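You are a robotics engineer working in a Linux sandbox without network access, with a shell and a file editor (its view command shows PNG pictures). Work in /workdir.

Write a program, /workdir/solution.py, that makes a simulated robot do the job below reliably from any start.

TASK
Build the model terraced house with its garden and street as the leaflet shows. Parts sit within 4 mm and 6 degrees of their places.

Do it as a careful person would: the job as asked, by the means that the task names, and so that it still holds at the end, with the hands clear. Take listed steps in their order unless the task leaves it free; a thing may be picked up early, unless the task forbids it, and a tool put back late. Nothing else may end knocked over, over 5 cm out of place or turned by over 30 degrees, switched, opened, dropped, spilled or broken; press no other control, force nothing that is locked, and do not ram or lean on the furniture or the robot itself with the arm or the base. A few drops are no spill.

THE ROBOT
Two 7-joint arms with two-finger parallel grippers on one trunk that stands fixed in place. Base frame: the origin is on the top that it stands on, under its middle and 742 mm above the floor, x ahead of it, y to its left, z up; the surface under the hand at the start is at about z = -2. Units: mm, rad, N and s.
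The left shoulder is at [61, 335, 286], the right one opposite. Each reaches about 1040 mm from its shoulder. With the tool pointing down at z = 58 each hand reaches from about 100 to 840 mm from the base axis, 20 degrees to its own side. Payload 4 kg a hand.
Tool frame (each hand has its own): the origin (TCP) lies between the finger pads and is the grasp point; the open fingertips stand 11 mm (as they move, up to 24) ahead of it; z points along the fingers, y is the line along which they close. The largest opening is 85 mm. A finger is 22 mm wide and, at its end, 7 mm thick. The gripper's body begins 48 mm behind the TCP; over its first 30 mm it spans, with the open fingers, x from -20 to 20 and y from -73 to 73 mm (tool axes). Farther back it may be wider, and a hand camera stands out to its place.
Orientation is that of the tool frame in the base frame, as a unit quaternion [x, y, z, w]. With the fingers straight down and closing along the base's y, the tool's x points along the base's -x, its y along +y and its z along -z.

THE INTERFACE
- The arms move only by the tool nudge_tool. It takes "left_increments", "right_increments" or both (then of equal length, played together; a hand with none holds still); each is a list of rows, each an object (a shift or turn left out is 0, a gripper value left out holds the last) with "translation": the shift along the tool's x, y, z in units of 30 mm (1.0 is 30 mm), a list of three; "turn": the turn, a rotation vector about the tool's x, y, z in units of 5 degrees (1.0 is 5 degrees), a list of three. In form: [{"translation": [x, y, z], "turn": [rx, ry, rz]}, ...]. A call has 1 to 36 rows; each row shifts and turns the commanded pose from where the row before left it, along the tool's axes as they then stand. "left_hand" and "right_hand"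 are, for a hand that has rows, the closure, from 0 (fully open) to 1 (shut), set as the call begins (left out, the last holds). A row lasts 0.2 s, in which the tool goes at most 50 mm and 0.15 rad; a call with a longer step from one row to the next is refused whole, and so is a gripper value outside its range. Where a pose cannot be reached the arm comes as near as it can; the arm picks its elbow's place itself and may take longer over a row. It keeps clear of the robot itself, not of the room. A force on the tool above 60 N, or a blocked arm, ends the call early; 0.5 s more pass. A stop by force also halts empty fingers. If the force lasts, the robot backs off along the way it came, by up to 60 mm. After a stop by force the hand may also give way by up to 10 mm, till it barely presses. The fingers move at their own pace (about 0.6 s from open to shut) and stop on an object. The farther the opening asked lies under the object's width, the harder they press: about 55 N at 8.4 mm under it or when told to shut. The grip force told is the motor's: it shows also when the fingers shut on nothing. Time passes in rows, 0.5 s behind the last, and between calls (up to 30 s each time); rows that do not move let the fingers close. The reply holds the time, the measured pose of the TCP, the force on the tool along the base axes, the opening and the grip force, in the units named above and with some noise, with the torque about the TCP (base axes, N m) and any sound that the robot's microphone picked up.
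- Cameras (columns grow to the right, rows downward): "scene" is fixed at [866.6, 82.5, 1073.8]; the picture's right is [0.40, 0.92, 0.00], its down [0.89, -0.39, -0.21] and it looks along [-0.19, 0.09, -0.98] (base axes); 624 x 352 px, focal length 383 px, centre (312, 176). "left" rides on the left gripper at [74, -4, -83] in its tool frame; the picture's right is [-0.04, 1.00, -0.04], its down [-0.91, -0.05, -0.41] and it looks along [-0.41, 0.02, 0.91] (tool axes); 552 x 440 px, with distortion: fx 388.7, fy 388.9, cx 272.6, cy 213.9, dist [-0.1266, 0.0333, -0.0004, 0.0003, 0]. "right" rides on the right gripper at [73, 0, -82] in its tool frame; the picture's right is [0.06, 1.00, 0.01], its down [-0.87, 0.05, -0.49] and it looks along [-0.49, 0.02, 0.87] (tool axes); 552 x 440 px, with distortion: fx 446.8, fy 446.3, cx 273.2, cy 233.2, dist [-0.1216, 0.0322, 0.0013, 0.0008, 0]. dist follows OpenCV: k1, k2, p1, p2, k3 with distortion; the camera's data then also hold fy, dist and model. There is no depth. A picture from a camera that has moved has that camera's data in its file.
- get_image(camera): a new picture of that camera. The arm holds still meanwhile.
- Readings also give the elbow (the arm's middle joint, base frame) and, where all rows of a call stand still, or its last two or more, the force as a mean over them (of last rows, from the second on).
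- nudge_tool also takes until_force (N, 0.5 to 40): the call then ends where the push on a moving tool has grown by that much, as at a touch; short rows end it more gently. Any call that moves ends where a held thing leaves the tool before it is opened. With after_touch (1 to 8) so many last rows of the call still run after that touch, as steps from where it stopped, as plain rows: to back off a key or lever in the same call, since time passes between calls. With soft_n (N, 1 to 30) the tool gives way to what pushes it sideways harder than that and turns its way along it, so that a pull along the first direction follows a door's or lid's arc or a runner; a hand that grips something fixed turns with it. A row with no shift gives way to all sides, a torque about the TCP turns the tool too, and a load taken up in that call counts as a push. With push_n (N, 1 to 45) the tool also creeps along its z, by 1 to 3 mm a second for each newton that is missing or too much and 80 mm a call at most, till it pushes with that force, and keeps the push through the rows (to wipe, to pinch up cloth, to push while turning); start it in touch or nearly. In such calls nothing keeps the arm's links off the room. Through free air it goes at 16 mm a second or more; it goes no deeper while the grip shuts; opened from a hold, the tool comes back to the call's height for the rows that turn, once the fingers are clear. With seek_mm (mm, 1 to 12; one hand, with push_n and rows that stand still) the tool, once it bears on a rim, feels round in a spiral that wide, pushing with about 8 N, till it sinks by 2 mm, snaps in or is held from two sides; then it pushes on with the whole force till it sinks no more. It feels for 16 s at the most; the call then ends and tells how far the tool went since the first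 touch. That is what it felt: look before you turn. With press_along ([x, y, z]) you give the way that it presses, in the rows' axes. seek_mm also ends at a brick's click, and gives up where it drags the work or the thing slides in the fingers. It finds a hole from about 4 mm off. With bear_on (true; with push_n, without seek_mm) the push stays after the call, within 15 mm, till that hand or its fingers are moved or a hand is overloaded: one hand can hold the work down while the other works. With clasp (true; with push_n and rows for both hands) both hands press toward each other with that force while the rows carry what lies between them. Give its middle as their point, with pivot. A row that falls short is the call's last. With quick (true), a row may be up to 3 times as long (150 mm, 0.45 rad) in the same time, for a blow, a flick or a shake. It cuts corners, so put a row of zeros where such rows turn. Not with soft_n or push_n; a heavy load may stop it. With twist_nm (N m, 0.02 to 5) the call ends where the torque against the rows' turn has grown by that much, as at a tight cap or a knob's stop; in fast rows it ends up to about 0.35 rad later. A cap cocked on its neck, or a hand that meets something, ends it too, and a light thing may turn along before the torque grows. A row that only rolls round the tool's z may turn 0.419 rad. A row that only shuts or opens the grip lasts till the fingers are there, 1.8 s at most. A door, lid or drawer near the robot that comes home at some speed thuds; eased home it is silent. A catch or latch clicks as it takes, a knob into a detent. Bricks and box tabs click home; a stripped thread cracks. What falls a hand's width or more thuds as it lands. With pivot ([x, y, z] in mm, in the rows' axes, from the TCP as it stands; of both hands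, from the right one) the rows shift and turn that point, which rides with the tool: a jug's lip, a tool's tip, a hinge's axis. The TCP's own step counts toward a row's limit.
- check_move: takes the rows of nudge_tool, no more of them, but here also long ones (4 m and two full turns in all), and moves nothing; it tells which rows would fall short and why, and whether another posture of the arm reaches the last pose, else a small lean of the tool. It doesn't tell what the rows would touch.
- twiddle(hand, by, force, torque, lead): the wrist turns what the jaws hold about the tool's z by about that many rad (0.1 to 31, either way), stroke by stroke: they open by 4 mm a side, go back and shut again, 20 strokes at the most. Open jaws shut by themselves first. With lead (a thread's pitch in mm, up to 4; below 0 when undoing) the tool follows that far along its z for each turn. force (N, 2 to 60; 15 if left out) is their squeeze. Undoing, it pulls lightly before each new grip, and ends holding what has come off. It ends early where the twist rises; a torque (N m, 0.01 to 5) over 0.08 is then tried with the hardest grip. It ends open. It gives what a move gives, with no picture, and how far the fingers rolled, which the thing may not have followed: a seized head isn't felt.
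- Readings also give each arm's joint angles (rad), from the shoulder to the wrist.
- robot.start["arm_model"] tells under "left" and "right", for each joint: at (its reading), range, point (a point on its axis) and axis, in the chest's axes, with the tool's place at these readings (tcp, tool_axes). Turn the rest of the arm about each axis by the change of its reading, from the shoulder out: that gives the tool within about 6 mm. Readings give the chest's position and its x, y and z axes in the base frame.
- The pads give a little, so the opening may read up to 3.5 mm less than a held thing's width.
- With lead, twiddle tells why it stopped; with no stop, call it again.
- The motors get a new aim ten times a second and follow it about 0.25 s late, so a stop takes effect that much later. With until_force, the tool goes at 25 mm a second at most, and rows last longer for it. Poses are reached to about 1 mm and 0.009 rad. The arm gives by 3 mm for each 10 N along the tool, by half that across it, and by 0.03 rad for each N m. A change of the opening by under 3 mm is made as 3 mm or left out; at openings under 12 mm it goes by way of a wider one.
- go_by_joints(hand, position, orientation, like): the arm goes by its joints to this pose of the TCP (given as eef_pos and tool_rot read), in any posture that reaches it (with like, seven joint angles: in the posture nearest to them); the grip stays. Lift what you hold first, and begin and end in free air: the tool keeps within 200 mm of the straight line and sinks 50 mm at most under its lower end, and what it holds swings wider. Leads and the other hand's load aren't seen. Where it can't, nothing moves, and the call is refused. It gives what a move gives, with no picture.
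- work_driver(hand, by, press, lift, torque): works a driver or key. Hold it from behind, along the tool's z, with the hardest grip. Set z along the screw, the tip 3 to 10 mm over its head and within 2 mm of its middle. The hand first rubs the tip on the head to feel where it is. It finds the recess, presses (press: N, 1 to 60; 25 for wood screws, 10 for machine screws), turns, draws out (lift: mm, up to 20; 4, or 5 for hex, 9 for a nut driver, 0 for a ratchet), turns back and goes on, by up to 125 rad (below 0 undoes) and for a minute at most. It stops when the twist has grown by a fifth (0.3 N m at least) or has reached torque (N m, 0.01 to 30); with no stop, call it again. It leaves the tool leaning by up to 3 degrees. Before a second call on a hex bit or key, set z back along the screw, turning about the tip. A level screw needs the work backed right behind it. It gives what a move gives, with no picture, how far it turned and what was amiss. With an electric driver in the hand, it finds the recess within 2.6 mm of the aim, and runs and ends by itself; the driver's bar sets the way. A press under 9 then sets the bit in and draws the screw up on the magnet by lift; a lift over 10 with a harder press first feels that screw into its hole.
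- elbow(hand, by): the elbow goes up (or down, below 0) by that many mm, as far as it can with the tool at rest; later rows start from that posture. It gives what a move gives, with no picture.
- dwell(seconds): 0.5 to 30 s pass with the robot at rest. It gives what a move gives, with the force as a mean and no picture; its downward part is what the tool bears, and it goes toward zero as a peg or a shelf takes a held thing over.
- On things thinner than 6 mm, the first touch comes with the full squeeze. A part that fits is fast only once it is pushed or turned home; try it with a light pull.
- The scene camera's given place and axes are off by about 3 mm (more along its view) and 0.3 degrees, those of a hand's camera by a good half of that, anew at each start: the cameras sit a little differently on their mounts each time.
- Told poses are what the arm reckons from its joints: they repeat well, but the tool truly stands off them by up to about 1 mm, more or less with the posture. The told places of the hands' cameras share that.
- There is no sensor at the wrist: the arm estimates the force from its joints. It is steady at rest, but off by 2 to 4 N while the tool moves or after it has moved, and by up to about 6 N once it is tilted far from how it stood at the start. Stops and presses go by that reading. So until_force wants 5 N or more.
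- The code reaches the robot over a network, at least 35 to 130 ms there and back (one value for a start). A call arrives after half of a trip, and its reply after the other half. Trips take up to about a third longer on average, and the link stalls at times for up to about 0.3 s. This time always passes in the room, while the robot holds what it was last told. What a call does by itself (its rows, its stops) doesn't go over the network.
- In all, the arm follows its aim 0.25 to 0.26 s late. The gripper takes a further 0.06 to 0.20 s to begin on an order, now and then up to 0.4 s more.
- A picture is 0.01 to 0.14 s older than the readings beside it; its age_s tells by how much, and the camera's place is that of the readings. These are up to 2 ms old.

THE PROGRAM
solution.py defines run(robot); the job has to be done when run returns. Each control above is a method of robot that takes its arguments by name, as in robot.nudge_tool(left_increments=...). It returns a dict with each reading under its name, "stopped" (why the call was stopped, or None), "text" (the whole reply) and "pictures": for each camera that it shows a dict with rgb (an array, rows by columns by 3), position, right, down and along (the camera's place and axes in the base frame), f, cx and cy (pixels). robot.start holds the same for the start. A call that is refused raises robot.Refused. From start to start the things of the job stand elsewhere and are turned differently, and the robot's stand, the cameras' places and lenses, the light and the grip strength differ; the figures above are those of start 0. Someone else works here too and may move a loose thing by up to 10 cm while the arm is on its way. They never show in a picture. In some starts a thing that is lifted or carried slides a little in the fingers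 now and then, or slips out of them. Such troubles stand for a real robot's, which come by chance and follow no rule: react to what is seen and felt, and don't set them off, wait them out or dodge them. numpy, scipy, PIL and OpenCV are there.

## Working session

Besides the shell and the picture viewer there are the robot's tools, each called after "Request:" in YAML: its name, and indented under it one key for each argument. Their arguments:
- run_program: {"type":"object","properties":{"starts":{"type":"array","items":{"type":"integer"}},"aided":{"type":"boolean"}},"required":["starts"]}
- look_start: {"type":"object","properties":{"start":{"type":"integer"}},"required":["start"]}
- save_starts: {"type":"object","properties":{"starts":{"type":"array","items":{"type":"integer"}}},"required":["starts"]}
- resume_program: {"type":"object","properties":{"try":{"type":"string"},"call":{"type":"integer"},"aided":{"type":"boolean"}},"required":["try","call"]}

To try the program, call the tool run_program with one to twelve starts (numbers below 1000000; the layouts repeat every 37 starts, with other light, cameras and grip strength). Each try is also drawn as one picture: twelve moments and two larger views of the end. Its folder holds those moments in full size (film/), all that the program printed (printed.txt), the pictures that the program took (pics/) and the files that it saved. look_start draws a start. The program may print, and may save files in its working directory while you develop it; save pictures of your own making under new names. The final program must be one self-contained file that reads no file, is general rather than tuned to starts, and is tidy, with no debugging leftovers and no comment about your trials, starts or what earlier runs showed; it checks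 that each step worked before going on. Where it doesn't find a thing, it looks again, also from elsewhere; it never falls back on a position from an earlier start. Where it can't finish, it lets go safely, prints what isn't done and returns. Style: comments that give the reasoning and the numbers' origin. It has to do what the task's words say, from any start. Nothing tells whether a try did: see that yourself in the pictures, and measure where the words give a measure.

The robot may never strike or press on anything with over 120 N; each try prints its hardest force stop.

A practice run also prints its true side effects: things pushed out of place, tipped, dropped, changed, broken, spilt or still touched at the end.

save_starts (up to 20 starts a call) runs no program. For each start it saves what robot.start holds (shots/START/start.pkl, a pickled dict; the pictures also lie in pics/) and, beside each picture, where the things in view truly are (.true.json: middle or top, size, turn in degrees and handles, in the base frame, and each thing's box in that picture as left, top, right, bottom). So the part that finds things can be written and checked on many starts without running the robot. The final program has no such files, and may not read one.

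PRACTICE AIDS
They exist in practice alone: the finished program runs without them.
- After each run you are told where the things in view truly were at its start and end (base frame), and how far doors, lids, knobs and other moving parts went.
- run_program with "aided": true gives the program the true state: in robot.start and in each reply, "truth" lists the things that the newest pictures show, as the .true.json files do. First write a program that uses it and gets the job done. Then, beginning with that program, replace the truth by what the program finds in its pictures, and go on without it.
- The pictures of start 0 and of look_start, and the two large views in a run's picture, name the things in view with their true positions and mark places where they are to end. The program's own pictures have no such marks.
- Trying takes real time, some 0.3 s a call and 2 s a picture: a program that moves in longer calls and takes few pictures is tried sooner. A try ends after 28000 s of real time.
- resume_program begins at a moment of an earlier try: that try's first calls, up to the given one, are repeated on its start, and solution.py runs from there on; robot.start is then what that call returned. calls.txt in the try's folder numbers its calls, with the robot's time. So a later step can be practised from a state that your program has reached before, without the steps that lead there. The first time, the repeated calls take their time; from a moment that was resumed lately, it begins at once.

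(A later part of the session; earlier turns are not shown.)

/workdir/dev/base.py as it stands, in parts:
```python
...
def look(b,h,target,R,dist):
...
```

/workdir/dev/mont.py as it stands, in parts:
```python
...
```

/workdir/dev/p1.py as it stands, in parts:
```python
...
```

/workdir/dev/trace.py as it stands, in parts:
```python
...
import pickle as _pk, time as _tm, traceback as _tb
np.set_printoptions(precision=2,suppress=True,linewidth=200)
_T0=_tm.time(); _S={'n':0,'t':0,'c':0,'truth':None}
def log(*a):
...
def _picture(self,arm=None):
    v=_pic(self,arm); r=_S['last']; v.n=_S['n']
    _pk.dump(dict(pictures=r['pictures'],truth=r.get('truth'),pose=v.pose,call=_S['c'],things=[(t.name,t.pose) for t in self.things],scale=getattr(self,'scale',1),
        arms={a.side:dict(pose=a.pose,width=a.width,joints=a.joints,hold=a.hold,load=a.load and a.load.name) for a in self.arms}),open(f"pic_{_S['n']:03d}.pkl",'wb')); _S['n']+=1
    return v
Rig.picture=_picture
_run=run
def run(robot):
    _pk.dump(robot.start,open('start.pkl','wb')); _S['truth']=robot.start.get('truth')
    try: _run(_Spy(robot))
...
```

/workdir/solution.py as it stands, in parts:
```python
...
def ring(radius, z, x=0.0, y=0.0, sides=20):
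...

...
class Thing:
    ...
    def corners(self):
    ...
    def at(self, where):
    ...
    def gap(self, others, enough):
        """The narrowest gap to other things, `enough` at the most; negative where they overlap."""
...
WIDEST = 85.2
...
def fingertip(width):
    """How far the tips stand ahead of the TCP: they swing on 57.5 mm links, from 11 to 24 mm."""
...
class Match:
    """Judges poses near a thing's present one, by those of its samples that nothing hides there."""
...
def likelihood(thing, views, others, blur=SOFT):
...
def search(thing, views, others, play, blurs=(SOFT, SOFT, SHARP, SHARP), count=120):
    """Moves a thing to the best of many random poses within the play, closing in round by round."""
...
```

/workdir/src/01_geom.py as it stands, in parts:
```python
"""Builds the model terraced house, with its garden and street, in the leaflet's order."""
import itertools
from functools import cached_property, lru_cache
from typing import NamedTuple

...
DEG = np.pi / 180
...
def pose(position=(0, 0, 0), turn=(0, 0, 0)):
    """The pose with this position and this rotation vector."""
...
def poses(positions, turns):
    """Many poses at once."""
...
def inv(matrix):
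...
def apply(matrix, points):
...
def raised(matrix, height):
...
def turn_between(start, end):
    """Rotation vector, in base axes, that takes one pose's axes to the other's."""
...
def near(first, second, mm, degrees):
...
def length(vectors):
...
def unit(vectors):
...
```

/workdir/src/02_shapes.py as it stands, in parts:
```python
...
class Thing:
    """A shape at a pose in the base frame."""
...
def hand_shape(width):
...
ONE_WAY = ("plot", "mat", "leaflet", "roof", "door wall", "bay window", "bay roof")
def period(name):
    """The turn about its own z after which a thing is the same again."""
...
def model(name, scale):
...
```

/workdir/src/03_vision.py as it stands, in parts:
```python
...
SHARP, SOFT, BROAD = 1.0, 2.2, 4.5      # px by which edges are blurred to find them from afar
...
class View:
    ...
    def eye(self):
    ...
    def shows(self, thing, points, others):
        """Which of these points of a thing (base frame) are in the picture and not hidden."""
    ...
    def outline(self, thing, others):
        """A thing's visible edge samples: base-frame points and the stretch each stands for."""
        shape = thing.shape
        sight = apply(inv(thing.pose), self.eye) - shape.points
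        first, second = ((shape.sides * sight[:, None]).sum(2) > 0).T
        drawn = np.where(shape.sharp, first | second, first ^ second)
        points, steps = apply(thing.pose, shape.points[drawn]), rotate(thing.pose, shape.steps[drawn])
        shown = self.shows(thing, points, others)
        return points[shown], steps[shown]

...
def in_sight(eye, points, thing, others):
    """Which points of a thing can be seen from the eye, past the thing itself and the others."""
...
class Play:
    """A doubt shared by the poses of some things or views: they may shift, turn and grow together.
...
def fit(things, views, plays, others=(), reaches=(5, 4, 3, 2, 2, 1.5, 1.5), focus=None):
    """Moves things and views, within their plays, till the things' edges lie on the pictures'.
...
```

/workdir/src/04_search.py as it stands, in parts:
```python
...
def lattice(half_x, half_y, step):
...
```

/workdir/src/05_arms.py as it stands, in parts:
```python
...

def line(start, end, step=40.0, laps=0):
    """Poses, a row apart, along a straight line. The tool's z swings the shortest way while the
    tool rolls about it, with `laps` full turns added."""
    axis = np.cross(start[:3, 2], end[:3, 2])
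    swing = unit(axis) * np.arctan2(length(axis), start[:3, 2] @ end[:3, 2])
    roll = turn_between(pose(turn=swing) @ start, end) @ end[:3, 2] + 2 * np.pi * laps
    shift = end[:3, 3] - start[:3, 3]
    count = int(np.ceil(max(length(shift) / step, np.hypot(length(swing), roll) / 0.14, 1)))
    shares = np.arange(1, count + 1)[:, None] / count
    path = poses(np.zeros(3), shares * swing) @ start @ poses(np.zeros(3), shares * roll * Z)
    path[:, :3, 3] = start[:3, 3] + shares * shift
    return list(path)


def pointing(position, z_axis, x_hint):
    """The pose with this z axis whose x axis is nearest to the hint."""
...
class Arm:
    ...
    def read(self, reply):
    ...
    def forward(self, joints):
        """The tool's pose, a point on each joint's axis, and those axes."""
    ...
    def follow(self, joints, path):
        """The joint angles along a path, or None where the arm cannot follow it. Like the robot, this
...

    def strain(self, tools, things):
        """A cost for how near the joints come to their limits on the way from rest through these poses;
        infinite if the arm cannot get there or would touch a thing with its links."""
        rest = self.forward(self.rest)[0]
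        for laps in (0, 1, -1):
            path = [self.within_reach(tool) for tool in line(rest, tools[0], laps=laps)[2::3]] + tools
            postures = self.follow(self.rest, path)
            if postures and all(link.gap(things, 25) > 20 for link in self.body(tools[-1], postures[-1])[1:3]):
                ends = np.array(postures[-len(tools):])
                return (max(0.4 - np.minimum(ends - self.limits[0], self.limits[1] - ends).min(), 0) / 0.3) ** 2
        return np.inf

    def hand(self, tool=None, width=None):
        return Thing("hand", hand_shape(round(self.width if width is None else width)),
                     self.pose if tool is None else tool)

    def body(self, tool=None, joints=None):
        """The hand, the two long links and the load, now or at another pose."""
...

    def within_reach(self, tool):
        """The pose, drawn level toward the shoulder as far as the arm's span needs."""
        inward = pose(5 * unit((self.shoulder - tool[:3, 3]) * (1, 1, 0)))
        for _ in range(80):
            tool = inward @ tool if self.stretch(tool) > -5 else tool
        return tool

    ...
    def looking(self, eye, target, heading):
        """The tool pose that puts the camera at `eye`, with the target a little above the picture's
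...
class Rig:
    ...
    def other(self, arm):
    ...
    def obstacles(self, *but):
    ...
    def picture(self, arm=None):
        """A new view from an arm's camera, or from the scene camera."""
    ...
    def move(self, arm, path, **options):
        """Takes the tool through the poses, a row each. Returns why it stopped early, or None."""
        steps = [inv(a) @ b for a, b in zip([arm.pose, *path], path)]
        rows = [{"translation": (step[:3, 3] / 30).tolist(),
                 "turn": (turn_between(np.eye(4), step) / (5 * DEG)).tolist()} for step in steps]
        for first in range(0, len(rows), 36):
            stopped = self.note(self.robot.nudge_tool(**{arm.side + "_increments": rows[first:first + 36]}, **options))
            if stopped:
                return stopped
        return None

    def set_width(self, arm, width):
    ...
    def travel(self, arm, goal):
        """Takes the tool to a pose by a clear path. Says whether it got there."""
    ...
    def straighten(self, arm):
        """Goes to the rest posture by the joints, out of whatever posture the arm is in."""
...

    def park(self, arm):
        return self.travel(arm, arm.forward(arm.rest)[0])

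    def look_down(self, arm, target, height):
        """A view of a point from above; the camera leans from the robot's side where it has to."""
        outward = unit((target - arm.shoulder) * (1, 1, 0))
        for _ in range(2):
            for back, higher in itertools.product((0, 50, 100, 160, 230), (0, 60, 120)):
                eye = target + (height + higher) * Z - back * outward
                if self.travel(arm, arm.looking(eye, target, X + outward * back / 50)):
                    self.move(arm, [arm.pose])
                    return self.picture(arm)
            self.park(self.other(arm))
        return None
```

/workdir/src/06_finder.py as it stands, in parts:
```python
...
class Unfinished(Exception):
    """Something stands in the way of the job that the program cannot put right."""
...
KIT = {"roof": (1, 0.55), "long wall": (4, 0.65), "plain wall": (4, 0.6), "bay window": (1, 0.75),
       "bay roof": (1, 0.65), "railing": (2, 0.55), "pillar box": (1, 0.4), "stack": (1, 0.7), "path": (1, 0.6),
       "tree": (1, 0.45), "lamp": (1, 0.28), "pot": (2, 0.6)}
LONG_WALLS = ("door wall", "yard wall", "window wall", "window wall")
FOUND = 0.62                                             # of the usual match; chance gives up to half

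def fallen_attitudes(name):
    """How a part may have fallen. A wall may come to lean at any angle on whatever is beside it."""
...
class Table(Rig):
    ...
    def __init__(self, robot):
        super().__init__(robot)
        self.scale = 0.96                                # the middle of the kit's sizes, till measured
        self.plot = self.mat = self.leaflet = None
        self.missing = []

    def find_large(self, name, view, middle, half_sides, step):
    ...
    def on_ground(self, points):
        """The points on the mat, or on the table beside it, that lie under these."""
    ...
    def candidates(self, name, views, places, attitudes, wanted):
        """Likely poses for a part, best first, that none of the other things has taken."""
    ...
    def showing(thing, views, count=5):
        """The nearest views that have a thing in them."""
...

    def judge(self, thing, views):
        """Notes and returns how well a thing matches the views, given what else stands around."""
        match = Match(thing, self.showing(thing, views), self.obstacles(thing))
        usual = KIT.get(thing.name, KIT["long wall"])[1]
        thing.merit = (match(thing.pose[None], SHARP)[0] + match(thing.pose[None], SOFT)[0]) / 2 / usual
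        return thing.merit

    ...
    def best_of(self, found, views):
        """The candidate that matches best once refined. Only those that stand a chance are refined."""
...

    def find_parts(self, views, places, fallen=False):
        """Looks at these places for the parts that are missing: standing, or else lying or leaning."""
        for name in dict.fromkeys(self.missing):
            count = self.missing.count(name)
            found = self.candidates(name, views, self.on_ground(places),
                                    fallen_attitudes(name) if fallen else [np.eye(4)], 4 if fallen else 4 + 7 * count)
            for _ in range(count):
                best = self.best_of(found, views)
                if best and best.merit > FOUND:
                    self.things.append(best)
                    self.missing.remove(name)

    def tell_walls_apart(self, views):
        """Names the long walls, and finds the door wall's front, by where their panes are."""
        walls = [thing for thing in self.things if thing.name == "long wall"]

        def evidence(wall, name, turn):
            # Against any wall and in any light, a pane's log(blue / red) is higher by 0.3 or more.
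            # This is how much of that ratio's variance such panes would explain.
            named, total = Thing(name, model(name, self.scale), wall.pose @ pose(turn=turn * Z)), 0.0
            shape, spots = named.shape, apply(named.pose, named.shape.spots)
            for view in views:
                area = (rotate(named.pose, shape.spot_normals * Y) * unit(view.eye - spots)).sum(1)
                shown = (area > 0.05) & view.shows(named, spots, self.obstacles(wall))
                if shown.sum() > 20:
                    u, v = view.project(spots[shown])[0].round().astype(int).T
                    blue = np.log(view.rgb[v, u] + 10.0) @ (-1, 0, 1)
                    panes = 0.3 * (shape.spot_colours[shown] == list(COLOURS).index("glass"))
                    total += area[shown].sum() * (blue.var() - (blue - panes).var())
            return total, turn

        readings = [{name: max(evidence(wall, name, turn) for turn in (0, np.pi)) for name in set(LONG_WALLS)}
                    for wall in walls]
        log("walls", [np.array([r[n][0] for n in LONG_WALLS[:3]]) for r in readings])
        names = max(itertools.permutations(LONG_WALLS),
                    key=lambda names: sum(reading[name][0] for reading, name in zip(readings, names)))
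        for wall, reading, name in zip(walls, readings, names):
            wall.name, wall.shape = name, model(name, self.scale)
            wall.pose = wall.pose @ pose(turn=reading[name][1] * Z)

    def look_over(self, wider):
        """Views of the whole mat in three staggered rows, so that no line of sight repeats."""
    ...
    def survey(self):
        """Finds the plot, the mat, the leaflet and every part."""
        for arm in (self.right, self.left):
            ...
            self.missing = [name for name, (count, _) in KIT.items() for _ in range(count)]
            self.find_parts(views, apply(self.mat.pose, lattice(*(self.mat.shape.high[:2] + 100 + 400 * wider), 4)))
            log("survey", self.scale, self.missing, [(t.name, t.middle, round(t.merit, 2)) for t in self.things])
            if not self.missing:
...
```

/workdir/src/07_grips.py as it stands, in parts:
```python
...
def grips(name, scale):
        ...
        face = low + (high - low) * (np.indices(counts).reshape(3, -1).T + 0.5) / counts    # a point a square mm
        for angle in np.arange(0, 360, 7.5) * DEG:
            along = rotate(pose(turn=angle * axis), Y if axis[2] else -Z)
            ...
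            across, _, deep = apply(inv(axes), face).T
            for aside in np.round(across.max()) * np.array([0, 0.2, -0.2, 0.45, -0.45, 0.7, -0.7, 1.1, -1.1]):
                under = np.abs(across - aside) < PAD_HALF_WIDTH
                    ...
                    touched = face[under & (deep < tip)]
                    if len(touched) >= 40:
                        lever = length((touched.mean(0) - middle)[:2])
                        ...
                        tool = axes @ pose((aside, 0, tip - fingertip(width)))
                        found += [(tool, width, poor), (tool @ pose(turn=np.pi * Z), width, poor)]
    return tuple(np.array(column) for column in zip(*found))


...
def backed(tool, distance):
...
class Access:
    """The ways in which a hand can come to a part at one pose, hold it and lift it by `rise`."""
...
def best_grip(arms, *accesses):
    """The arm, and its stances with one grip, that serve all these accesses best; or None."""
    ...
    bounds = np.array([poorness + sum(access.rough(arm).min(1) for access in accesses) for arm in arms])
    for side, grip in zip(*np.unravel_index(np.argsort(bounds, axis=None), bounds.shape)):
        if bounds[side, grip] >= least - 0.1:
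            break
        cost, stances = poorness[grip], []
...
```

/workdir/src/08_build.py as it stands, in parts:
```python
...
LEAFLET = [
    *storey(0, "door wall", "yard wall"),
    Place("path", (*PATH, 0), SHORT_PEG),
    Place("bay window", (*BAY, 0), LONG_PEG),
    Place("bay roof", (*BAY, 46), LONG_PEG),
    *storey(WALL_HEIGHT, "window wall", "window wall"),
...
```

```bash
cd /workdir && export OMP_NUM_THREADS=1 && python3 - <<'E'
p='src/07_grips.py'; s=open(p).read()
s=s.replace("np.arange(0, 360, 7.5)","np.arange(0, 360, 5)")
s=s.replace("for aside in np.round(across.max()) * np.array([0, 0.2, -0.2, 0.45, -0.45, 0.7, -0.7, 1.1, -1.1]):","for aside in across.max() * np.array([0, 0.2, -0.2, 0.45, -0.45, 0.7, -0.7, 0.95, -0.95, 1.1, -1.1]):")
s=s.replace("if len(touched) >= 40:","if len(touched) >= min(len(face) / 6, 50):")
s=s.replace('''                        found += [(tool, width, poor), (tool @ pose(turn=np.pi * Z), width, poor)]''','''                        found += [(tool @ pose(turn=roll * Z), width, poor) for roll in (0, np.pi)[:1 + (name in ONE_WAY)]]''')
s=s.replace('''    for side, grip in zip(*np.unravel_index(np.argsort(bounds, axis=None), bounds.shape)):
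        if bounds[side, grip] >= least - 0.1:
            break''','''    for tried, (side, grip) in enumerate(zip(*np.unravel_index(np.argsort(bounds, axis=None), bounds.shape))):
        if bounds[side, grip] >= least - min(0.1 + 0.01 * tried, 0.4):    # good enough
            break''')
open(p,'w').write(s)

p='src/05_arms.py'; s=open(p).read()
s=s.replace('''def line(start, end''','''class Mishap(Exception):
    """A step has gone wrong; it can be tried again after a fresh look."""


class Slipped(Mishap):
    """The part has left the fingers."""


def line(start, end''',1)
s=s.replace('''            if stopped:
                return stopped
        return None
''','''            if arm.load and (arm.width < 1.5 or "left the tool" in (stopped or "")):
                raise Slipped(f"the {arm.unload().name} has slipped out")
            if stopped:
                return stopped
        return None

    def settle(self, arm, goal):
        """Takes the tool the last millimetre or so. The arm ignores such short steps, so it goes by way of
        a pose a little higher."""
        for _ in range(3):
            if not near(arm.pose, goal, 0.25, 0.15):
                self.move(arm, line(arm.pose, raised(goal, 2.5), 10) + [goal] * 3)
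''')
s=s.replace('''    def within_reach(self, tool):''','''    def unload(self):
        """Notes that the load is no longer held, and returns it."""
        part, self.load = self.load, None
        part.pose = self.pose @ self.hold
        return part

    def within_reach(self, tool):''')
s=s.replace('''    def park(self, arm):
        return self.travel(arm, arm.forward(arm.rest)[0])
''','''    def park(self, arm):
        """Takes an arm to rest. Its elbow wanders over many moves, and is put back here."""
        tool = arm.forward(arm.rest)[0]
        parked = near(arm.pose, tool, 10, 3) or self.travel(arm, tool)
        if parked and np.abs(arm.joints - arm.rest).max() > 0.3:
            self.straighten(arm)
        return parked

    def go(self, arm, goal):
        """Takes the tool to a pose; where there is no way, first the other arm goes to rest, then this one."""
        if not (self.travel(arm, goal) or self.park(self.other(arm)) and self.travel(arm, goal)
                or self.park(arm) and self.travel(arm, goal)):
            raise Mishap(f"there is no clear way for the {arm.side} arm")
''')
open(p,'w').write(s)

p='src/06_finder.py'; s=open(p).read()
s=s.replace('''        log("walls", [np.array([r[n][0] for n in LONG_WALLS[:3]]) for r in readings])
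        names = max(itertools.permutations(LONG_WALLS),''','''        log("walls", [np.array([r[n][0] for n in LONG_WALLS[:3]]) for r in readings])
        unnamed = Counter(LONG_WALLS) - Counter(thing.name for thing in self.things)
        names = max(itertools.permutations(unnamed.elements()),''')
a=s.index('    def find_parts('); b=s.index('    def tell_walls_apart')
s=s[:a]+'''    def find_parts(self, views, places, fallen):
        """Looks at these places for the parts that are missing: standing or, if allowed, lying or leaning."""
        places = self.on_ground(places)
        for name in [name for name in KIT if name in self.missing]:
            count = self.missing.count(name)
            found, lying = self.candidates(name, views, places, [np.eye(4)], 4 + 7 * count), None
            for _ in range(count):
                best = self.best_of(found + (lying or []), views)
                if fallen and lying is None and not (best and best.merit > SURE):
                    lying = self.candidates(name, views, places, fallen_attitudes(name), 2 + 3 * count)
                    best = self.best_of(found + lying, views)
                log("  find", name, best and (best.middle, best.pose[2, :3], round(best.merit, 2)))
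                if best and best.merit > FOUND:
                    self.things.append(best)
                    self.missing.remove(name)

'''+s[b:]
s=s.replace("FOUND = 0.62                                             # of the usual match; chance gives up to half","FOUND, SURE = 0.62, 0.85                                 # of the usual match; chance gives up to half")
s=s.replace("+ 100 + 400 * wider), 4)))","+ 100 + 400 * wider), 4)), wider > 0)")
s=s.replace('''log("survey", self.scale, self.missing, [(t.name, t.middle, round(t.merit, 2)) for t in self.things])''','''log("survey", self.scale, self.missing, [(t.name, t.pose[:3, 3], round(likelihood(t, views, self.things[:3]), 2)) for t in self.things[:3]])''')
s=s.replace("        self.missing = []\n","        self.missing = []                                # kinds of parts that are not found at present\n        self.built = {}                                  # each part in its place, and the thing it sits on\n")
s+='''
    def loose(self):
        return [thing for thing in self.obstacles(*self.built) if thing.name in (*KIT, *LONG_WALLS)]

    def nearer_arm(self, point):
        return min(self.arms, key=lambda arm: length(arm.shoulder - point) + 1000 * bool(arm.load))

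    def review(self, arm, part):
        """Looks at a part and its neighbours afresh, and finds again those that have moved."""
        view = self.look_down(arm, self.on_ground(part.middle), 290)
        if not view:
            raise Mishap(f"the {part.name} cannot be looked at")
        gone = []
        for thing in self.loose():
            whole = len(view.outline(thing, self.obstacles())[0]) / len(view.outline(thing, None)[0])
            if whole > (0.4 if thing is part else 0.85):
                trial = thing.at(thing.pose)
                search(trial, [view], self.obstacles(thing), Play([], trial.pose, (1, 1, 0.3), 0), (SOFT, SHARP), 30)
                if self.judge(trial, [view], thing) < 0.75 * FOUND or thing is part and trial.merit < FOUND:
                    gone.append(thing)
                if thing is part or trial.merit < 0.7: log("  review", thing.name, round(whole, 2), round(trial.merit, 2), (trial.pose - thing.pose)[:3, 3], view.n)  # DEV
        if gone:
            self.find_again(gone)
        return not gone

    def find_again(self, gone):
        """Looks for things round about where they last were, then farther afield."""
        for thing in gone:
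            self.things.remove(thing)
            self.missing.append(thing.name if thing.name in KIT else "long wall")
        spots = self.on_ground([thing.middle for thing in gone])
        centre = (spots.min(0) + spots.max(0)) / 2
        for radius in length(spots - centre).max() + np.array([125, 200]):
            targets = centre + ring(radius * 0.55, 0, sides=5)[:-1]
            views = [self.look_down(self.nearer_arm(centre), target, 260 + radius / 2) for target in targets]
            places = lattice(radius, radius, 4)
            self.find_parts([view for view in views if view], centre + places[length(places) < radius], True)
            self.tell_walls_apart([view for view in views if view])
            if not self.missing:
                return
        views = self.look_over(0.1)
        self.find_parts(views, apply(self.mat.pose, lattice(*(self.mat.shape.high[:2] + 160), 4)), True)
        self.tell_walls_apart(views)
'''
s=s.replace('''    def judge(self, thing, views):''','''    def judge(self, thing, views, *but):''').replace("match = Match(thing, self.showing(thing, views), self.obstacles(thing))","match = Match(thing, self.showing(thing, views), self.obstacles(thing, *but))")
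open(p,'w').write(s)
p='src/01_geom.py'; s=open(p).read()
s=s.replace("import itertools\n","import itertools\nfrom collections import Counter\n")
open(p,'w').write(s)
p='src/03_vision.py'; s=open(p).read()
s=s.replace('''        """A thing's visible edge samples: base-frame points and the stretch each stands for."""''','''        """A thing's visible edge samples: base-frame points and the stretch each stands for. With None
        for the others, all that face the camera."""''')
s=s.replace("        shown = self.shows(thing, points, others)\n        return points[shown]","        shown = slice(None) if others is None else self.shows(thing, points, others)\n        return points[shown]")
open(p,'w').write(s)
E
cat >> src/08_build.py <<'E'


class Builder(Table):
    """Fetches the parts and puts them in their places."""

    HOVER = 18.0                                         # mm over the pegs or grooves for the first look

    def host(self, place):
        return next(thing for thing in self.things if thing.name == place.host)

    def goal(self, place):
        return self.host(place).pose @ pose(np.array(place.position) * self.scale, place.heading * Z)

    def depth(self, place):
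        """How far a part goes down its pegs or grooves."""
        return (place.entry - place.position[2]) * self.scale

    def access(self, part, where, rise):
        return Access(part.at(where), self.scale, self.obstacles(part), rise)

    # --- Taking hold and letting go ---

    def take(self, arm, part, stance):
        """Grips a part that stands or lies free, and lifts it clear of the ground."""
        part.pose = stance.tool @ stance.hold
        self.set_width(arm, min(stance.opening + 25, WIDEST))      # wider at first, to see past the fingers
        inside = fingertip(stance.opening) - apply(stance.hold, part.shape.corners)[:, 2].min()
        self.go(arm, backed(stance.tool, min(inside, 25) + 20))
        self.move(arm, [arm.pose])
        view, seen = self.picture(arm), part.at(part.pose)
        others = self.obstacles(part)
        search(seen, [view], others, Play([], pose(seen.middle), (1.5, 1.5, 0), (0, 0, 1)), (BROAD, SOFT, SOFT), 60)
        fit([seen], [view], [Play([seen], pose(seen.middle), (1, 1, 0), (0, 0, 1))], others, (4, 3, 2))
        match = likelihood(seen, [view], others) / KIT.get(part.name, KIT["long wall"])[1]
        log("  hover", view.n, round(match, 2), seen.middle - part.middle, turn_between(part.pose, seen.pose) / DEG)
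        if match < 0.45 or not near(seen.pose, part.pose, 4, 5):
            raise Mishap(f"the {part.name} is not where it was")
        part.pose, tool = seen.pose, seen.pose @ inv(stance.hold)
        self.set_width(arm, stance.opening)
        way_in = line(arm.pose, backed(tool, 25), 5) + line(backed(tool, 25), tool, 4)
        if self.move(arm, way_in + [tool], until_force=8) and not near(arm.pose, tool, 2, 2):
            raise Mishap(f"the fingers met something on their way to the {part.name}")
        self.set_width(arm, 0)
        log("  shut", arm.width, round(stance.width, 1), (arm.pose - tool)[:3, 3])
        if not -3.5 < arm.width - stance.width < 2 or arm.width < 1.5:
            self.set_width(arm, stance.opening)
            raise Mishap(f"the fingers did not shut on the {part.name} as they should")
        arm.load, arm.hold = part, stance.hold
        self.move(arm, line(arm.pose, raised(tool, 6), 2) + line(raised(tool, 6), raised(tool, 30), 6))

    def let_go(self, arm, opening):
        """Opens the fingers and draws them off the part."""
        part = arm.unload()
        self.set_width(arm, opening)
        self.move(arm, line(arm.pose, backed(arm.pose, 45), 10))
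        return part

    def lower(self, arm, target):
        """Lowers the load straight down till it bears: slowly at first, and again where it is due to.
        Returns how far above the target it then is."""
        start, goal = arm.pose, target @ inv(arm.hold)
        drop = start[2, 3] - goal[2, 3]
        depths = [0.0]
        while depths[-1] < drop + 4:
            depths.append(depths[-1] + (4 if 7 < depths[-1] < drop - 12 else 1.2))
        before = arm.force
        self.move(arm, [raised(start, -depth) for depth in depths[1:]], until_force=6)
        # The arm gives 0.3 mm for each newton; that much up takes the push off.
        push = (arm.force - before)[2]
        log("  lower", round(drop, 1), "left", round(arm.pose[2, 3] - goal[2, 3], 1), arm.force - before, (arm.pose - start)[:2, 3])
        return arm.pose[2, 3] - goal[2, 3]

    # --- Measuring a part in the hand against its place ---

    def watch(self, arm, tools, focus):
        """Brings the other hand's camera to where it sees the focus points from the side, clear of this arm
        at all of these poses."""
        watcher, target, things = self.other(arm), focus.mean(0), self.obstacles()
        postures = arm.postures(tools)
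        bodies = [arm.body(tool, joints) for tool, joints in zip(tools, postures)]
        own_sight, options = unit(target - (tools[0] @ arm.mount)[:3, 3]), []
        for bearing, rise in itertools.product(np.arange(0, 360, 15) * DEG, np.array([22, 32, 42, 55]) * DEG):
            out = np.cos(rise) * np.array([np.cos(bearing), np.sin(bearing), np.tan(rise)])
            hidden = 1 - in_sight(target + 300 * out, focus, bodies[0][3], things + bodies[0][:3]).mean()
            for distance, roll in itertools.product((210, 260, 320, 390), (0, 1, -1)):
                # The camera hangs upside down, which keeps the wrist high.
                post = watcher.looking(target + distance * out, target, roll * np.cross(out, Z) - Z)
                cost = (3 * hidden + (out @ own_sight) ** 2 + distance / 250 + rise / 2 + 0.15 * abs(roll)
                        + length((post - watcher.pose)[:3, 3]) / 1500)
                if watcher.stretch(post) < -15:
                    options.append((cost, len(options), post))
        for cost, _, post in sorted(options):
            hand = watcher.hand(post)
            if hand.gap(things, 30) >= 30 and hand.gap(sum(bodies, []), 50) >= 50 and watcher.strain([post], things) < 0.5:
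                pieces = watcher.body(post, watcher.postures([post])[0])
                if all(piece.gap(sum(bodies, []), 50) >= 50 for piece in pieces) and self.travel(watcher, post):
                    log("  watch", round(cost, 2), (post @ watcher.mount)[:3, 3] - target)
                    self.move(watcher, [watcher.pose])
                    return True
        return False

    def carry_along(self, host, before):
        """Moves what is built on a host as the host has moved."""
        for part in [part for part, under in self.built.items() if under is host]:
            was, part.pose = part.pose, host.pose @ inv(before) @ part.pose
            self.carry_along(part, was)

    def measure(self, arm, host, focus):
        """Finds how the part sits in the fingers and where its place is. Both are taken from the same two
        pictures, so that the cameras' and the arms' own errors cancel."""
        part, others, before = arm.load, self.obstacles(), host.pose
        views = own, side = self.picture(arm), self.picture(self.other(arm))
        part.pose, pinch = arm.pose @ arm.hold, backed(arm.pose, 6 - fingertip(arm.width))
        was = part.pose  # DEV
        search(part, views, others, Play([], pinch, (1.5, 0.5, 4), (0, 2, 0)), (BROAD, BROAD, SOFT, SOFT, SHARP), 150)
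        search(host, views, others + [part], Play([], pose(focus.mean(0)), (1, 1, 0.2), (0, 0, 0.3)), (SOFT, SOFT, SHARP), 60)
        plays = [Play([part], pinch, (1.5, 0.4, 1.5), (0.3, 1.5, 0.3)), Play([host], pose(focus.mean(0)), (1.5, 1.5, 0.5), (0, 0, 0.5)),
                 Play([own], pinch, 0.2, 0.1), Play([side], pose(focus.mean(0)), 1.2, 0.2)]
        fit([part, host], views, plays, others, focus=focus)
        log("  measure", own.n, "part", apply(inv(was), part.pose[:3, 3]), turn_between(was, part.pose) / DEG, "host", (host.pose - before)[:3, 3], round(turn_between(before, host.pose)[2] / DEG, 2), "side", plays[3].taken[:3] * 1.2, "m", np.array([likelihood(t, [v], others + [part]) for t in (part, host) for v in views]))
        arm.hold = inv(arm.pose) @ part.pose
        self.carry_along(host, before)
        snap(self, views, [part, host])  # DEV

    # --- One step of the leaflet ---

    def seat(self, arm, place, stance):
        """Carries the load to its place, lines it up, and lowers it home."""
        part, host, depth = arm.load, self.host(place), self.depth(place)
        way_round = inv(self.goal(place)) @ stance.tool @ stance.hold

        def target(height=0.0):
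            return raised(self.goal(place) @ way_round, height)

        def tool(height):
            return target(height) @ inv(arm.hold)

        foot = part.shape.corners[part.shape.corners[:, 2] < 0.1]
        focus = np.vstack([apply(target(depth + gap), foot[::1 + len(foot) // 8]) for gap in (0.5, 4)])
        tools = [tool(depth + 4), tool(depth + self.HOVER), tool(0)]
        self.go(arm, tools[1])
        if not self.watch(arm, tools, focus):
            raise Mishap(f"the other hand cannot get a view of the {part.name}")
        self.measure(arm, host, focus)
        for attempt in range(4):
            for _ in range(3):
                self.settle(arm, tool(depth + 4))
                self.measure(arm, host, focus)
                off = apply(part.pose, foot) - apply(target(depth + 4), foot)
                log("  off", off.mean(0), length(off[:, :2]).max().round(2))
                if length(off[:, :2]).max() < 0.45:
                    break
            short = self.lower(arm, target())
            self.measure(arm, host, apply(target(), foot))
            short = part.pose[2, 3] - target()[2, 3]
            log("  short", round(short, 2))
            if short < 2:
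                self.built[self.let_go(arm, stance.opening)] = host
                return
            self.move(arm, line(arm.pose, raised(arm.pose, depth + 5 - short), 5))
        raise Mishap(f"the {part.name} does not go in")

    def restage(self, part, placing):
        """Sets a part down on a free spot of the mat, so turned that one grip takes it from there to its place."""
        picking, others = self.access(part, part.pose, 30), self.obstacles(part)
        spots = apply(self.mat.pose, lattice(*(self.mat.shape.high[:2] - 45), 20))
        above = np.vstack([apply(other.pose, other.shape.cage[::3]) for other in others])
        above = above[above[:, 2] > self.mat.pose[2, 3] + 3, :2]
        room = np.array([length(above - spot[:2]).min() for spot in spots]) - length(part.shape.high[:2])
        stretch = np.min([length(spots - arm.shoulder) for arm in self.arms], axis=0)
        cost = np.where(room > 15, stretch / 4 + length(spots - placing.part.middle) / 8 - np.minimum(room, 50), np.inf)
        for _ in range(4):
            spot = spots[cost.argmin()]
            for heading in np.arange(0, period(part.name) or 1, np.pi / 4) if np.isfinite(cost.min()) else ():
                stage = pose(spot - placing.part.pose[:3, 3]) @ placing.part.pose @ pose(turn=heading * Z)
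                staging = self.access(part, stage, 30)
                plan = best_grip(self.arms, staging, picking)
                if plan and best_grip(self.arms, placing, staging):
                    arm, down, up = plan
                    log(" restage", spot, heading, arm.side)
                    self.take(arm, part, up)
                    self.go(arm, raised(down.tool, 20))
                    self.lower(arm, down.tool @ down.hold)
                    self.let_go(arm, down.opening).pose = stage
                    return
            cost[length(spots - spot) < 60] = np.inf
        raise Unfinished(f"no hand can bring the {part.name} to its place")

    def fetch(self, place):
        """Picks up the handiest part for a place. Returns the arm and its stance at the place."""
        for _ in range(5):
            parts = [part for part in self.loose() if part.name == place.name]
            if not parts:
                raise Unfinished(f"no {place.name} is to be found")
            placing = self.access(parts[0], self.goal(place), self.depth(place) + self.HOVER)
            plans = {part: best_grip(self.arms, placing, self.access(part, part.pose, 30)) for part in parts}
            part = min(parts, key=lambda part: plans[part][1].cost + plans[part][2].cost if plans[part] else np.inf)
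            if not self.review(plans[part][0] if plans[part] else self.nearer_arm(part.middle), part):
                continue
            if plans[part]:
                arm, down, up = plans[part]
                log(" plan", arm.side, part.middle, "w", round(up.width), "tip", apply(inv(up.hold), fingertip(up.width) * Z), "cost", round(up.cost, 2), round(down.cost, 2), "z", down.tool[:3, 2])
                self.take(arm, part, up)
                return arm, down
            self.restage(part, placing)
        raise Mishap(f"the {place.name} does not stay put")

    def build(self):
        self.survey()
        for place in LEAFLET:
            for attempt in range(4):
                log("==", place.name, attempt)
                try:
                    arm, stance = self.fetch(place)
                    self.seat(arm, place, stance)
                    break
                except Mishap as mishap:
                    log("MISHAP", mishap)
                    if self.left.load or self.right.load:
                        raise


def run(robot):
    Builder(robot).build()
E
python3 - <<'E'
p='/workdir/src/05_arms.py'; s=open(p).read()
a=s.index('    def strain('); b=s.index('    def hand(self')
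s=s[:a]+'''    def postures(self, tools):
        """The joint angles at these poses when the arm comes to them from rest, or None."""
        rest = self.forward(self.rest)[0]
        for laps in (0, 1, -1):
            path = [self.within_reach(tool) for tool in line(rest, tools[0], laps=laps)[2::3]] + tools
            postures = self.follow(self.rest, path)
            if postures:
                return np.array(postures[-len(tools):])
        return None

    def strain(self, tools, things):
        """A cost for how near the joints are to their limits at these poses; infinite if the arm cannot
        get there or would touch a thing with its links."""
        postures = self.postures(tools)
        if postures is None or any(link.gap(things, 25) < 20 for link in self.body(tools[-1], postures[-1])[1:3]):
            return np.inf
        return (max(0.4 - np.minimum(postures - self.limits[0], self.limits[1] - postures).min(), 0) / 0.3) ** 2

'''+s[b:]
open(p,'w').write(s)
p='/workdir/dev/trace.py'; s=open(p).read()
s=s.replace("Rig.picture=_picture\n","""Rig.picture=_picture
def snap(g,views,things):
    _pk.dump(dict(views=[(v.n,v.pose) for v in views],things=[(t.name,t.pose) for t in g.things],drawn=[g.things.index(t) for t in things],scale=g.scale),open(f"snap_{views[0].n:03d}.pkl",'wb'))
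""")
s=s.replace("hold=a.hold,","hold=a.hold,trim=a.trim,").replace("scale=getattr(self,'scale',1),","scale=getattr(self,'scale',1),built=[(self.things.index(a),self.things.index(b)) for a,b in self.built.items()],missing=self.missing,")
s=s.replace("np.set_printoptions(precision=2,suppress=True,linewidth=200)","np.set_printoptions(precision=2,suppress=True,linewidth=200,legacy='1.25')")
open(p,'w').write(s)
E
cat > mk.sh <<'E'
#!/bin/bash
# dev build: ./mk.sh [extra dev files]; final build: ./mk.sh final
cd /workdir
if [ "$1" = final ]; then cat src/*.py | grep -v -E '^\s*log\(|# DEV$' > solution.py; else cat src/*.py "$@" dev/trace.py > solution.py; fi
python3 -m py_compile solution.py && wc -l solution.py
E
chmod +x mk.sh; ./mk.sh; cd dev; (timeout 500 python3 p1.py 37 > ../tmp/o1 2>&1 & timeout 500 python3 p1.py 39 > ../tmp/o2 2>&1; wait); cat ../tmp/o1 ../tmp/o2 | grep -v "wall"
```

```text
1785 solution.py
37 path left w26 [0. 9. 4.] c0.09 lean5 o16 | c0.39 lean5 o16 -121 2.0s
37 bay window left w48 [ 0. -5. 23.] c0.09 lean15 o16 | c1.39 lean15 o16 -99 4.2s
37 bay roof NO DIRECT; place alone: [False, False] pick alone [True, False] [601.08 341.64  10.66] 5.8s
37 roof left w6 [ 0. -0. 50.] c0.01 lean4 o16 | c0.01 lean5 o16 -177 0.1s
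37 stack left w22 [0. 0. 9.] c0.00 lean0 o16 | c0.07 lean0 o16 -155 0.6s
37 pot left w14 [0. 0. 4.] c0.00 lean0 o16 | c0.24 lean0 o16 -137 4.5s
37 pot right w14 [2. 0. 2.] c0.08 lean0 o16 | c0.24 lean0 o16 -51 3.3s
37 railing left w12 [-0.  0.  6.] c0.27 lean25 o16 | c0.54 lean25 o16 -42 2.4s
37 railing left w67 [0. 7. 3.] c0.04 lean10 o16 | c1.41 lean10 o16 -89 4.7s
37 tree left w30 [ 0.  0. 33.] c0.01 lean5 o16 | c0.18 lean5 o16 -183 0.6s
37 pillar box left w21 [ 0.  0. 24.] c0.00 lean0 o16 | c0.00 lean0 o16 -81 0.3s
37 lamp left w15 [ 0.  0. 71.] c0.01 lean5 o16 | c0.01 lean5 o16 -132 3.5s
39 path left w25 [ 0. -9.  4.] c0.06 lean5 o16 | c0.65 lean5 o16 -150 2.3s
39 bay window left w45 [-0. -5. 16.] c0.09 lean15 o16 | c1.44 lean15 o16 -126 4.7s
39 bay roof NO DIRECT; place alone: [False, False] pick alone [True, False] [431.71 558.29  11.35] 6.3s
39 roof left w6 [ 0. -0. 48.] c0.01 lean4 o16 | c0.01 lean5 o16 -202 0.1s
39 stack left w38 [0. 0. 3.] c0.02 lean0 o16 | c0.00 lean0 o16 -184 0.2s
39 pot right w13 [0. 0. 2.] c0.00 lean0 o16 | c0.34 lean0 o16 -56 3.2s
39 pot left w13 [2. 0. 4.] c0.02 lean5 o16 | c0.35 lean5 o16 -201 2.5s
39 railing left w11 [-14.   0.   4.] c0.04 lean10 o16 | c0.75 lean10 o16 -107 2.9s
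39 railing left w64 [0. 6. 3.] c0.08 lean10 o16 | c1.65 lean10 o16 -117 5.3s
39 tree left w28 [-1.  0. 32.] c0.01 lean5 o16 | c0.17 lean5 o16 -210 0.9s
39 pillar box left w20 [ 0.  0. 23.] c0.00 lean0 o16 | c0.00 lean0 o16 -112 0.4s
39 lamp left w14 [-0.  0. 68.] c0.01 lean5 o16 | c0.01 lean5 o16 -132 3.8s
```

```bash
cd /workdir/dev && export OMP_NUM_THREADS=1 && cat > p2.py <<'E'
from lib import *
s=0.94
plot=Thing('plot',model('plot',s),np.eye(4)); T=[plot]
for pl in LEAFLET[:7]: T.append(Thing(pl.name,model(pl.name,s),pose(np.array(pl.position)*s,pl.heading*Z)))
part=T.pop(); w=52*s
for tilt in (0,5,7.5,10,15):
  for yc in (1,2,3,4,5):
    z=np.array([0,np.sin(tilt*DEG),-np.cos(tilt*DEG)]); tool=pointing((0,0,0),z,-Y)
    # back corner of the tip at y=yc; front corner 1 mm above the underside
    back=apply(tool,(-11,0,fingertip(w))); front=apply(tool,(11,0,fingertip(w)))
    tool=part.pose@pose((0,yc-back[1],1-front[2]))@tool
    print(tilt,yc,'contact h',round(11*s-(back[2]-front[2]+1),1),[np.array([Thing('h',hand_shape(round(w+sp)),t).gap(T,10) for t in (tool,raised(tool,15),backed(tool,5))]) for sp in (1,5,8)])
E
python3 p2.py; cd ..; python3 dev/mont.py runs/006_start0 3 1.0 0 1 2 3 4 5
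```

```text
0 1 contact h 9.3 [array([-3.2, -3.2, -3.2]), array([-3.2, -3.2, -3.2]), array([-3.2, -3.2, -3.2])]
0 2 contact h 9.3 [array([-4.2, -4.2, -4.2]), array([-4.2, -4.2, -4.2]), array([-4.2, -4.2, -4.2])]
0 3 contact h 9.3 [array([-5.2, -5.2, -5.2]), array([-5.2, -5.2, -5.2]), array([-5.2, -5.2, -5.2])]
0 4 contact h 9.3 [array([-6.2, -6.2, -6.2]), array([-6.2, -6.2, -6.2]), array([-6.2, -6.2, -6.2])]
0 5 contact h 9.3 [array([-7.2, -7.2, -7.2]), array([-7.2, -7.2, -7.2]), array([-7.2, -7.2, -7.2])]
5 1 contact h 7.4 [array([1.21, 1.21, 1.64]), array([1.27, 1.27, 1.71]), array([1.33, 1.33, 1.76])]
5 2 contact h 7.4 [array([0.21, 0.21, 0.64]), array([0.27, 0.27, 0.71]), array([0.33, 0.33, 0.76])]
5 3 contact h 7.4 [array([-0.79, -0.79, -0.36]), array([-0.73, -0.73, -0.29]), array([-0.67, -0.67, -0.24])]
5 4 contact h 7.4 [array([-1.79, -1.79, -1.36]), array([-1.73, -1.73, -1.29]), array([-1.67, -1.67, -1.24])]
5 5 contact h 7.4 [array([-2.79, -2.79, -2.36]), array([-2.73, -2.73, -2.29]), array([-2.67, -2.67, -2.24])]
7.5 1 contact h 6.5 [array([3.42, 3.42, 4.08]), array([3.48, 3.46, 4.17]), array([3.6 , 3.6 , 4.23])]
7.5 2 contact h 6.5 [array([2.42, 2.42, 3.08]), array([2.52, 2.48, 3.17]), array([2.6 , 2.6 , 3.24])]
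7.5 3 contact h 6.5 [array([1.42, 1.42, 2.08]), array([1.52, 1.52, 2.17]), array([1.6 , 1.6 , 2.25])]
7.5 4 contact h 6.5 [array([0.42, 0.42, 1.08]), array([0.52, 0.52, 1.17]), array([0.6 , 0.6 , 1.26])]
7.5 5 contact h 6.5 [array([-0.58, -0.58,  0.08]), array([-0.48, -0.48,  0.17]), array([-0.4 , -0.4 ,  0.26])]
10 1 contact h 5.5 [array([4.57, 5.04, 5.54]), array([5.02, 5.04, 5.54]), array([5.02, 5.04, 5.65])]
10 2 contact h 5.5 [array([4.03, 4.06, 4.56]), array([4.03, 4.06, 4.85]), array([4.03, 4.06, 5.08])]
10 3 contact h 5.5 [array([3.05, 3.07, 3.92]), array([3.05, 3.07, 4.1 ]), array([3.28, 3.15, 4.1 ])]
10 4 contact h 5.5 [array([2.06, 2.09, 3.11]), array([2.46, 2.35, 3.11]), array([2.57, 2.57, 3.11])]
10 5 contact h 5.5 [array([1.33, 1.33, 2.13]), array([1.46, 1.46, 2.13]), array([1.57, 1.57, 2.13])]
15 1 contact h 3.6 [array([4.49, 4.37, 5.9 ]), array([5.12, 5.12, 5.9 ]), array([5.12, 5.15, 5.9 ])]
15 2 contact h 3.6 [array([4.15, 4.1 , 4.93]), array([4.15, 4.19, 4.93]), array([4.15, 4.19, 4.93])]
15 3 contact h 3.6 [array([3.19, 3.22, 3.97]), array([3.19, 3.22, 3.97]), array([3.19, 3.22, 4.5 ])]
15 4 contact h 3.6 [array([2.22, 2.25, 3.  ]), array([2.22, 2.25, 3.62]), array([2.22, 2.25, 3.79])]
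15 5 contact h 3.6 [array([1.25, 1.29, 2.61]), array([1.29, 1.29, 2.82]), array([1.71, 1.71, 2.82])]
```

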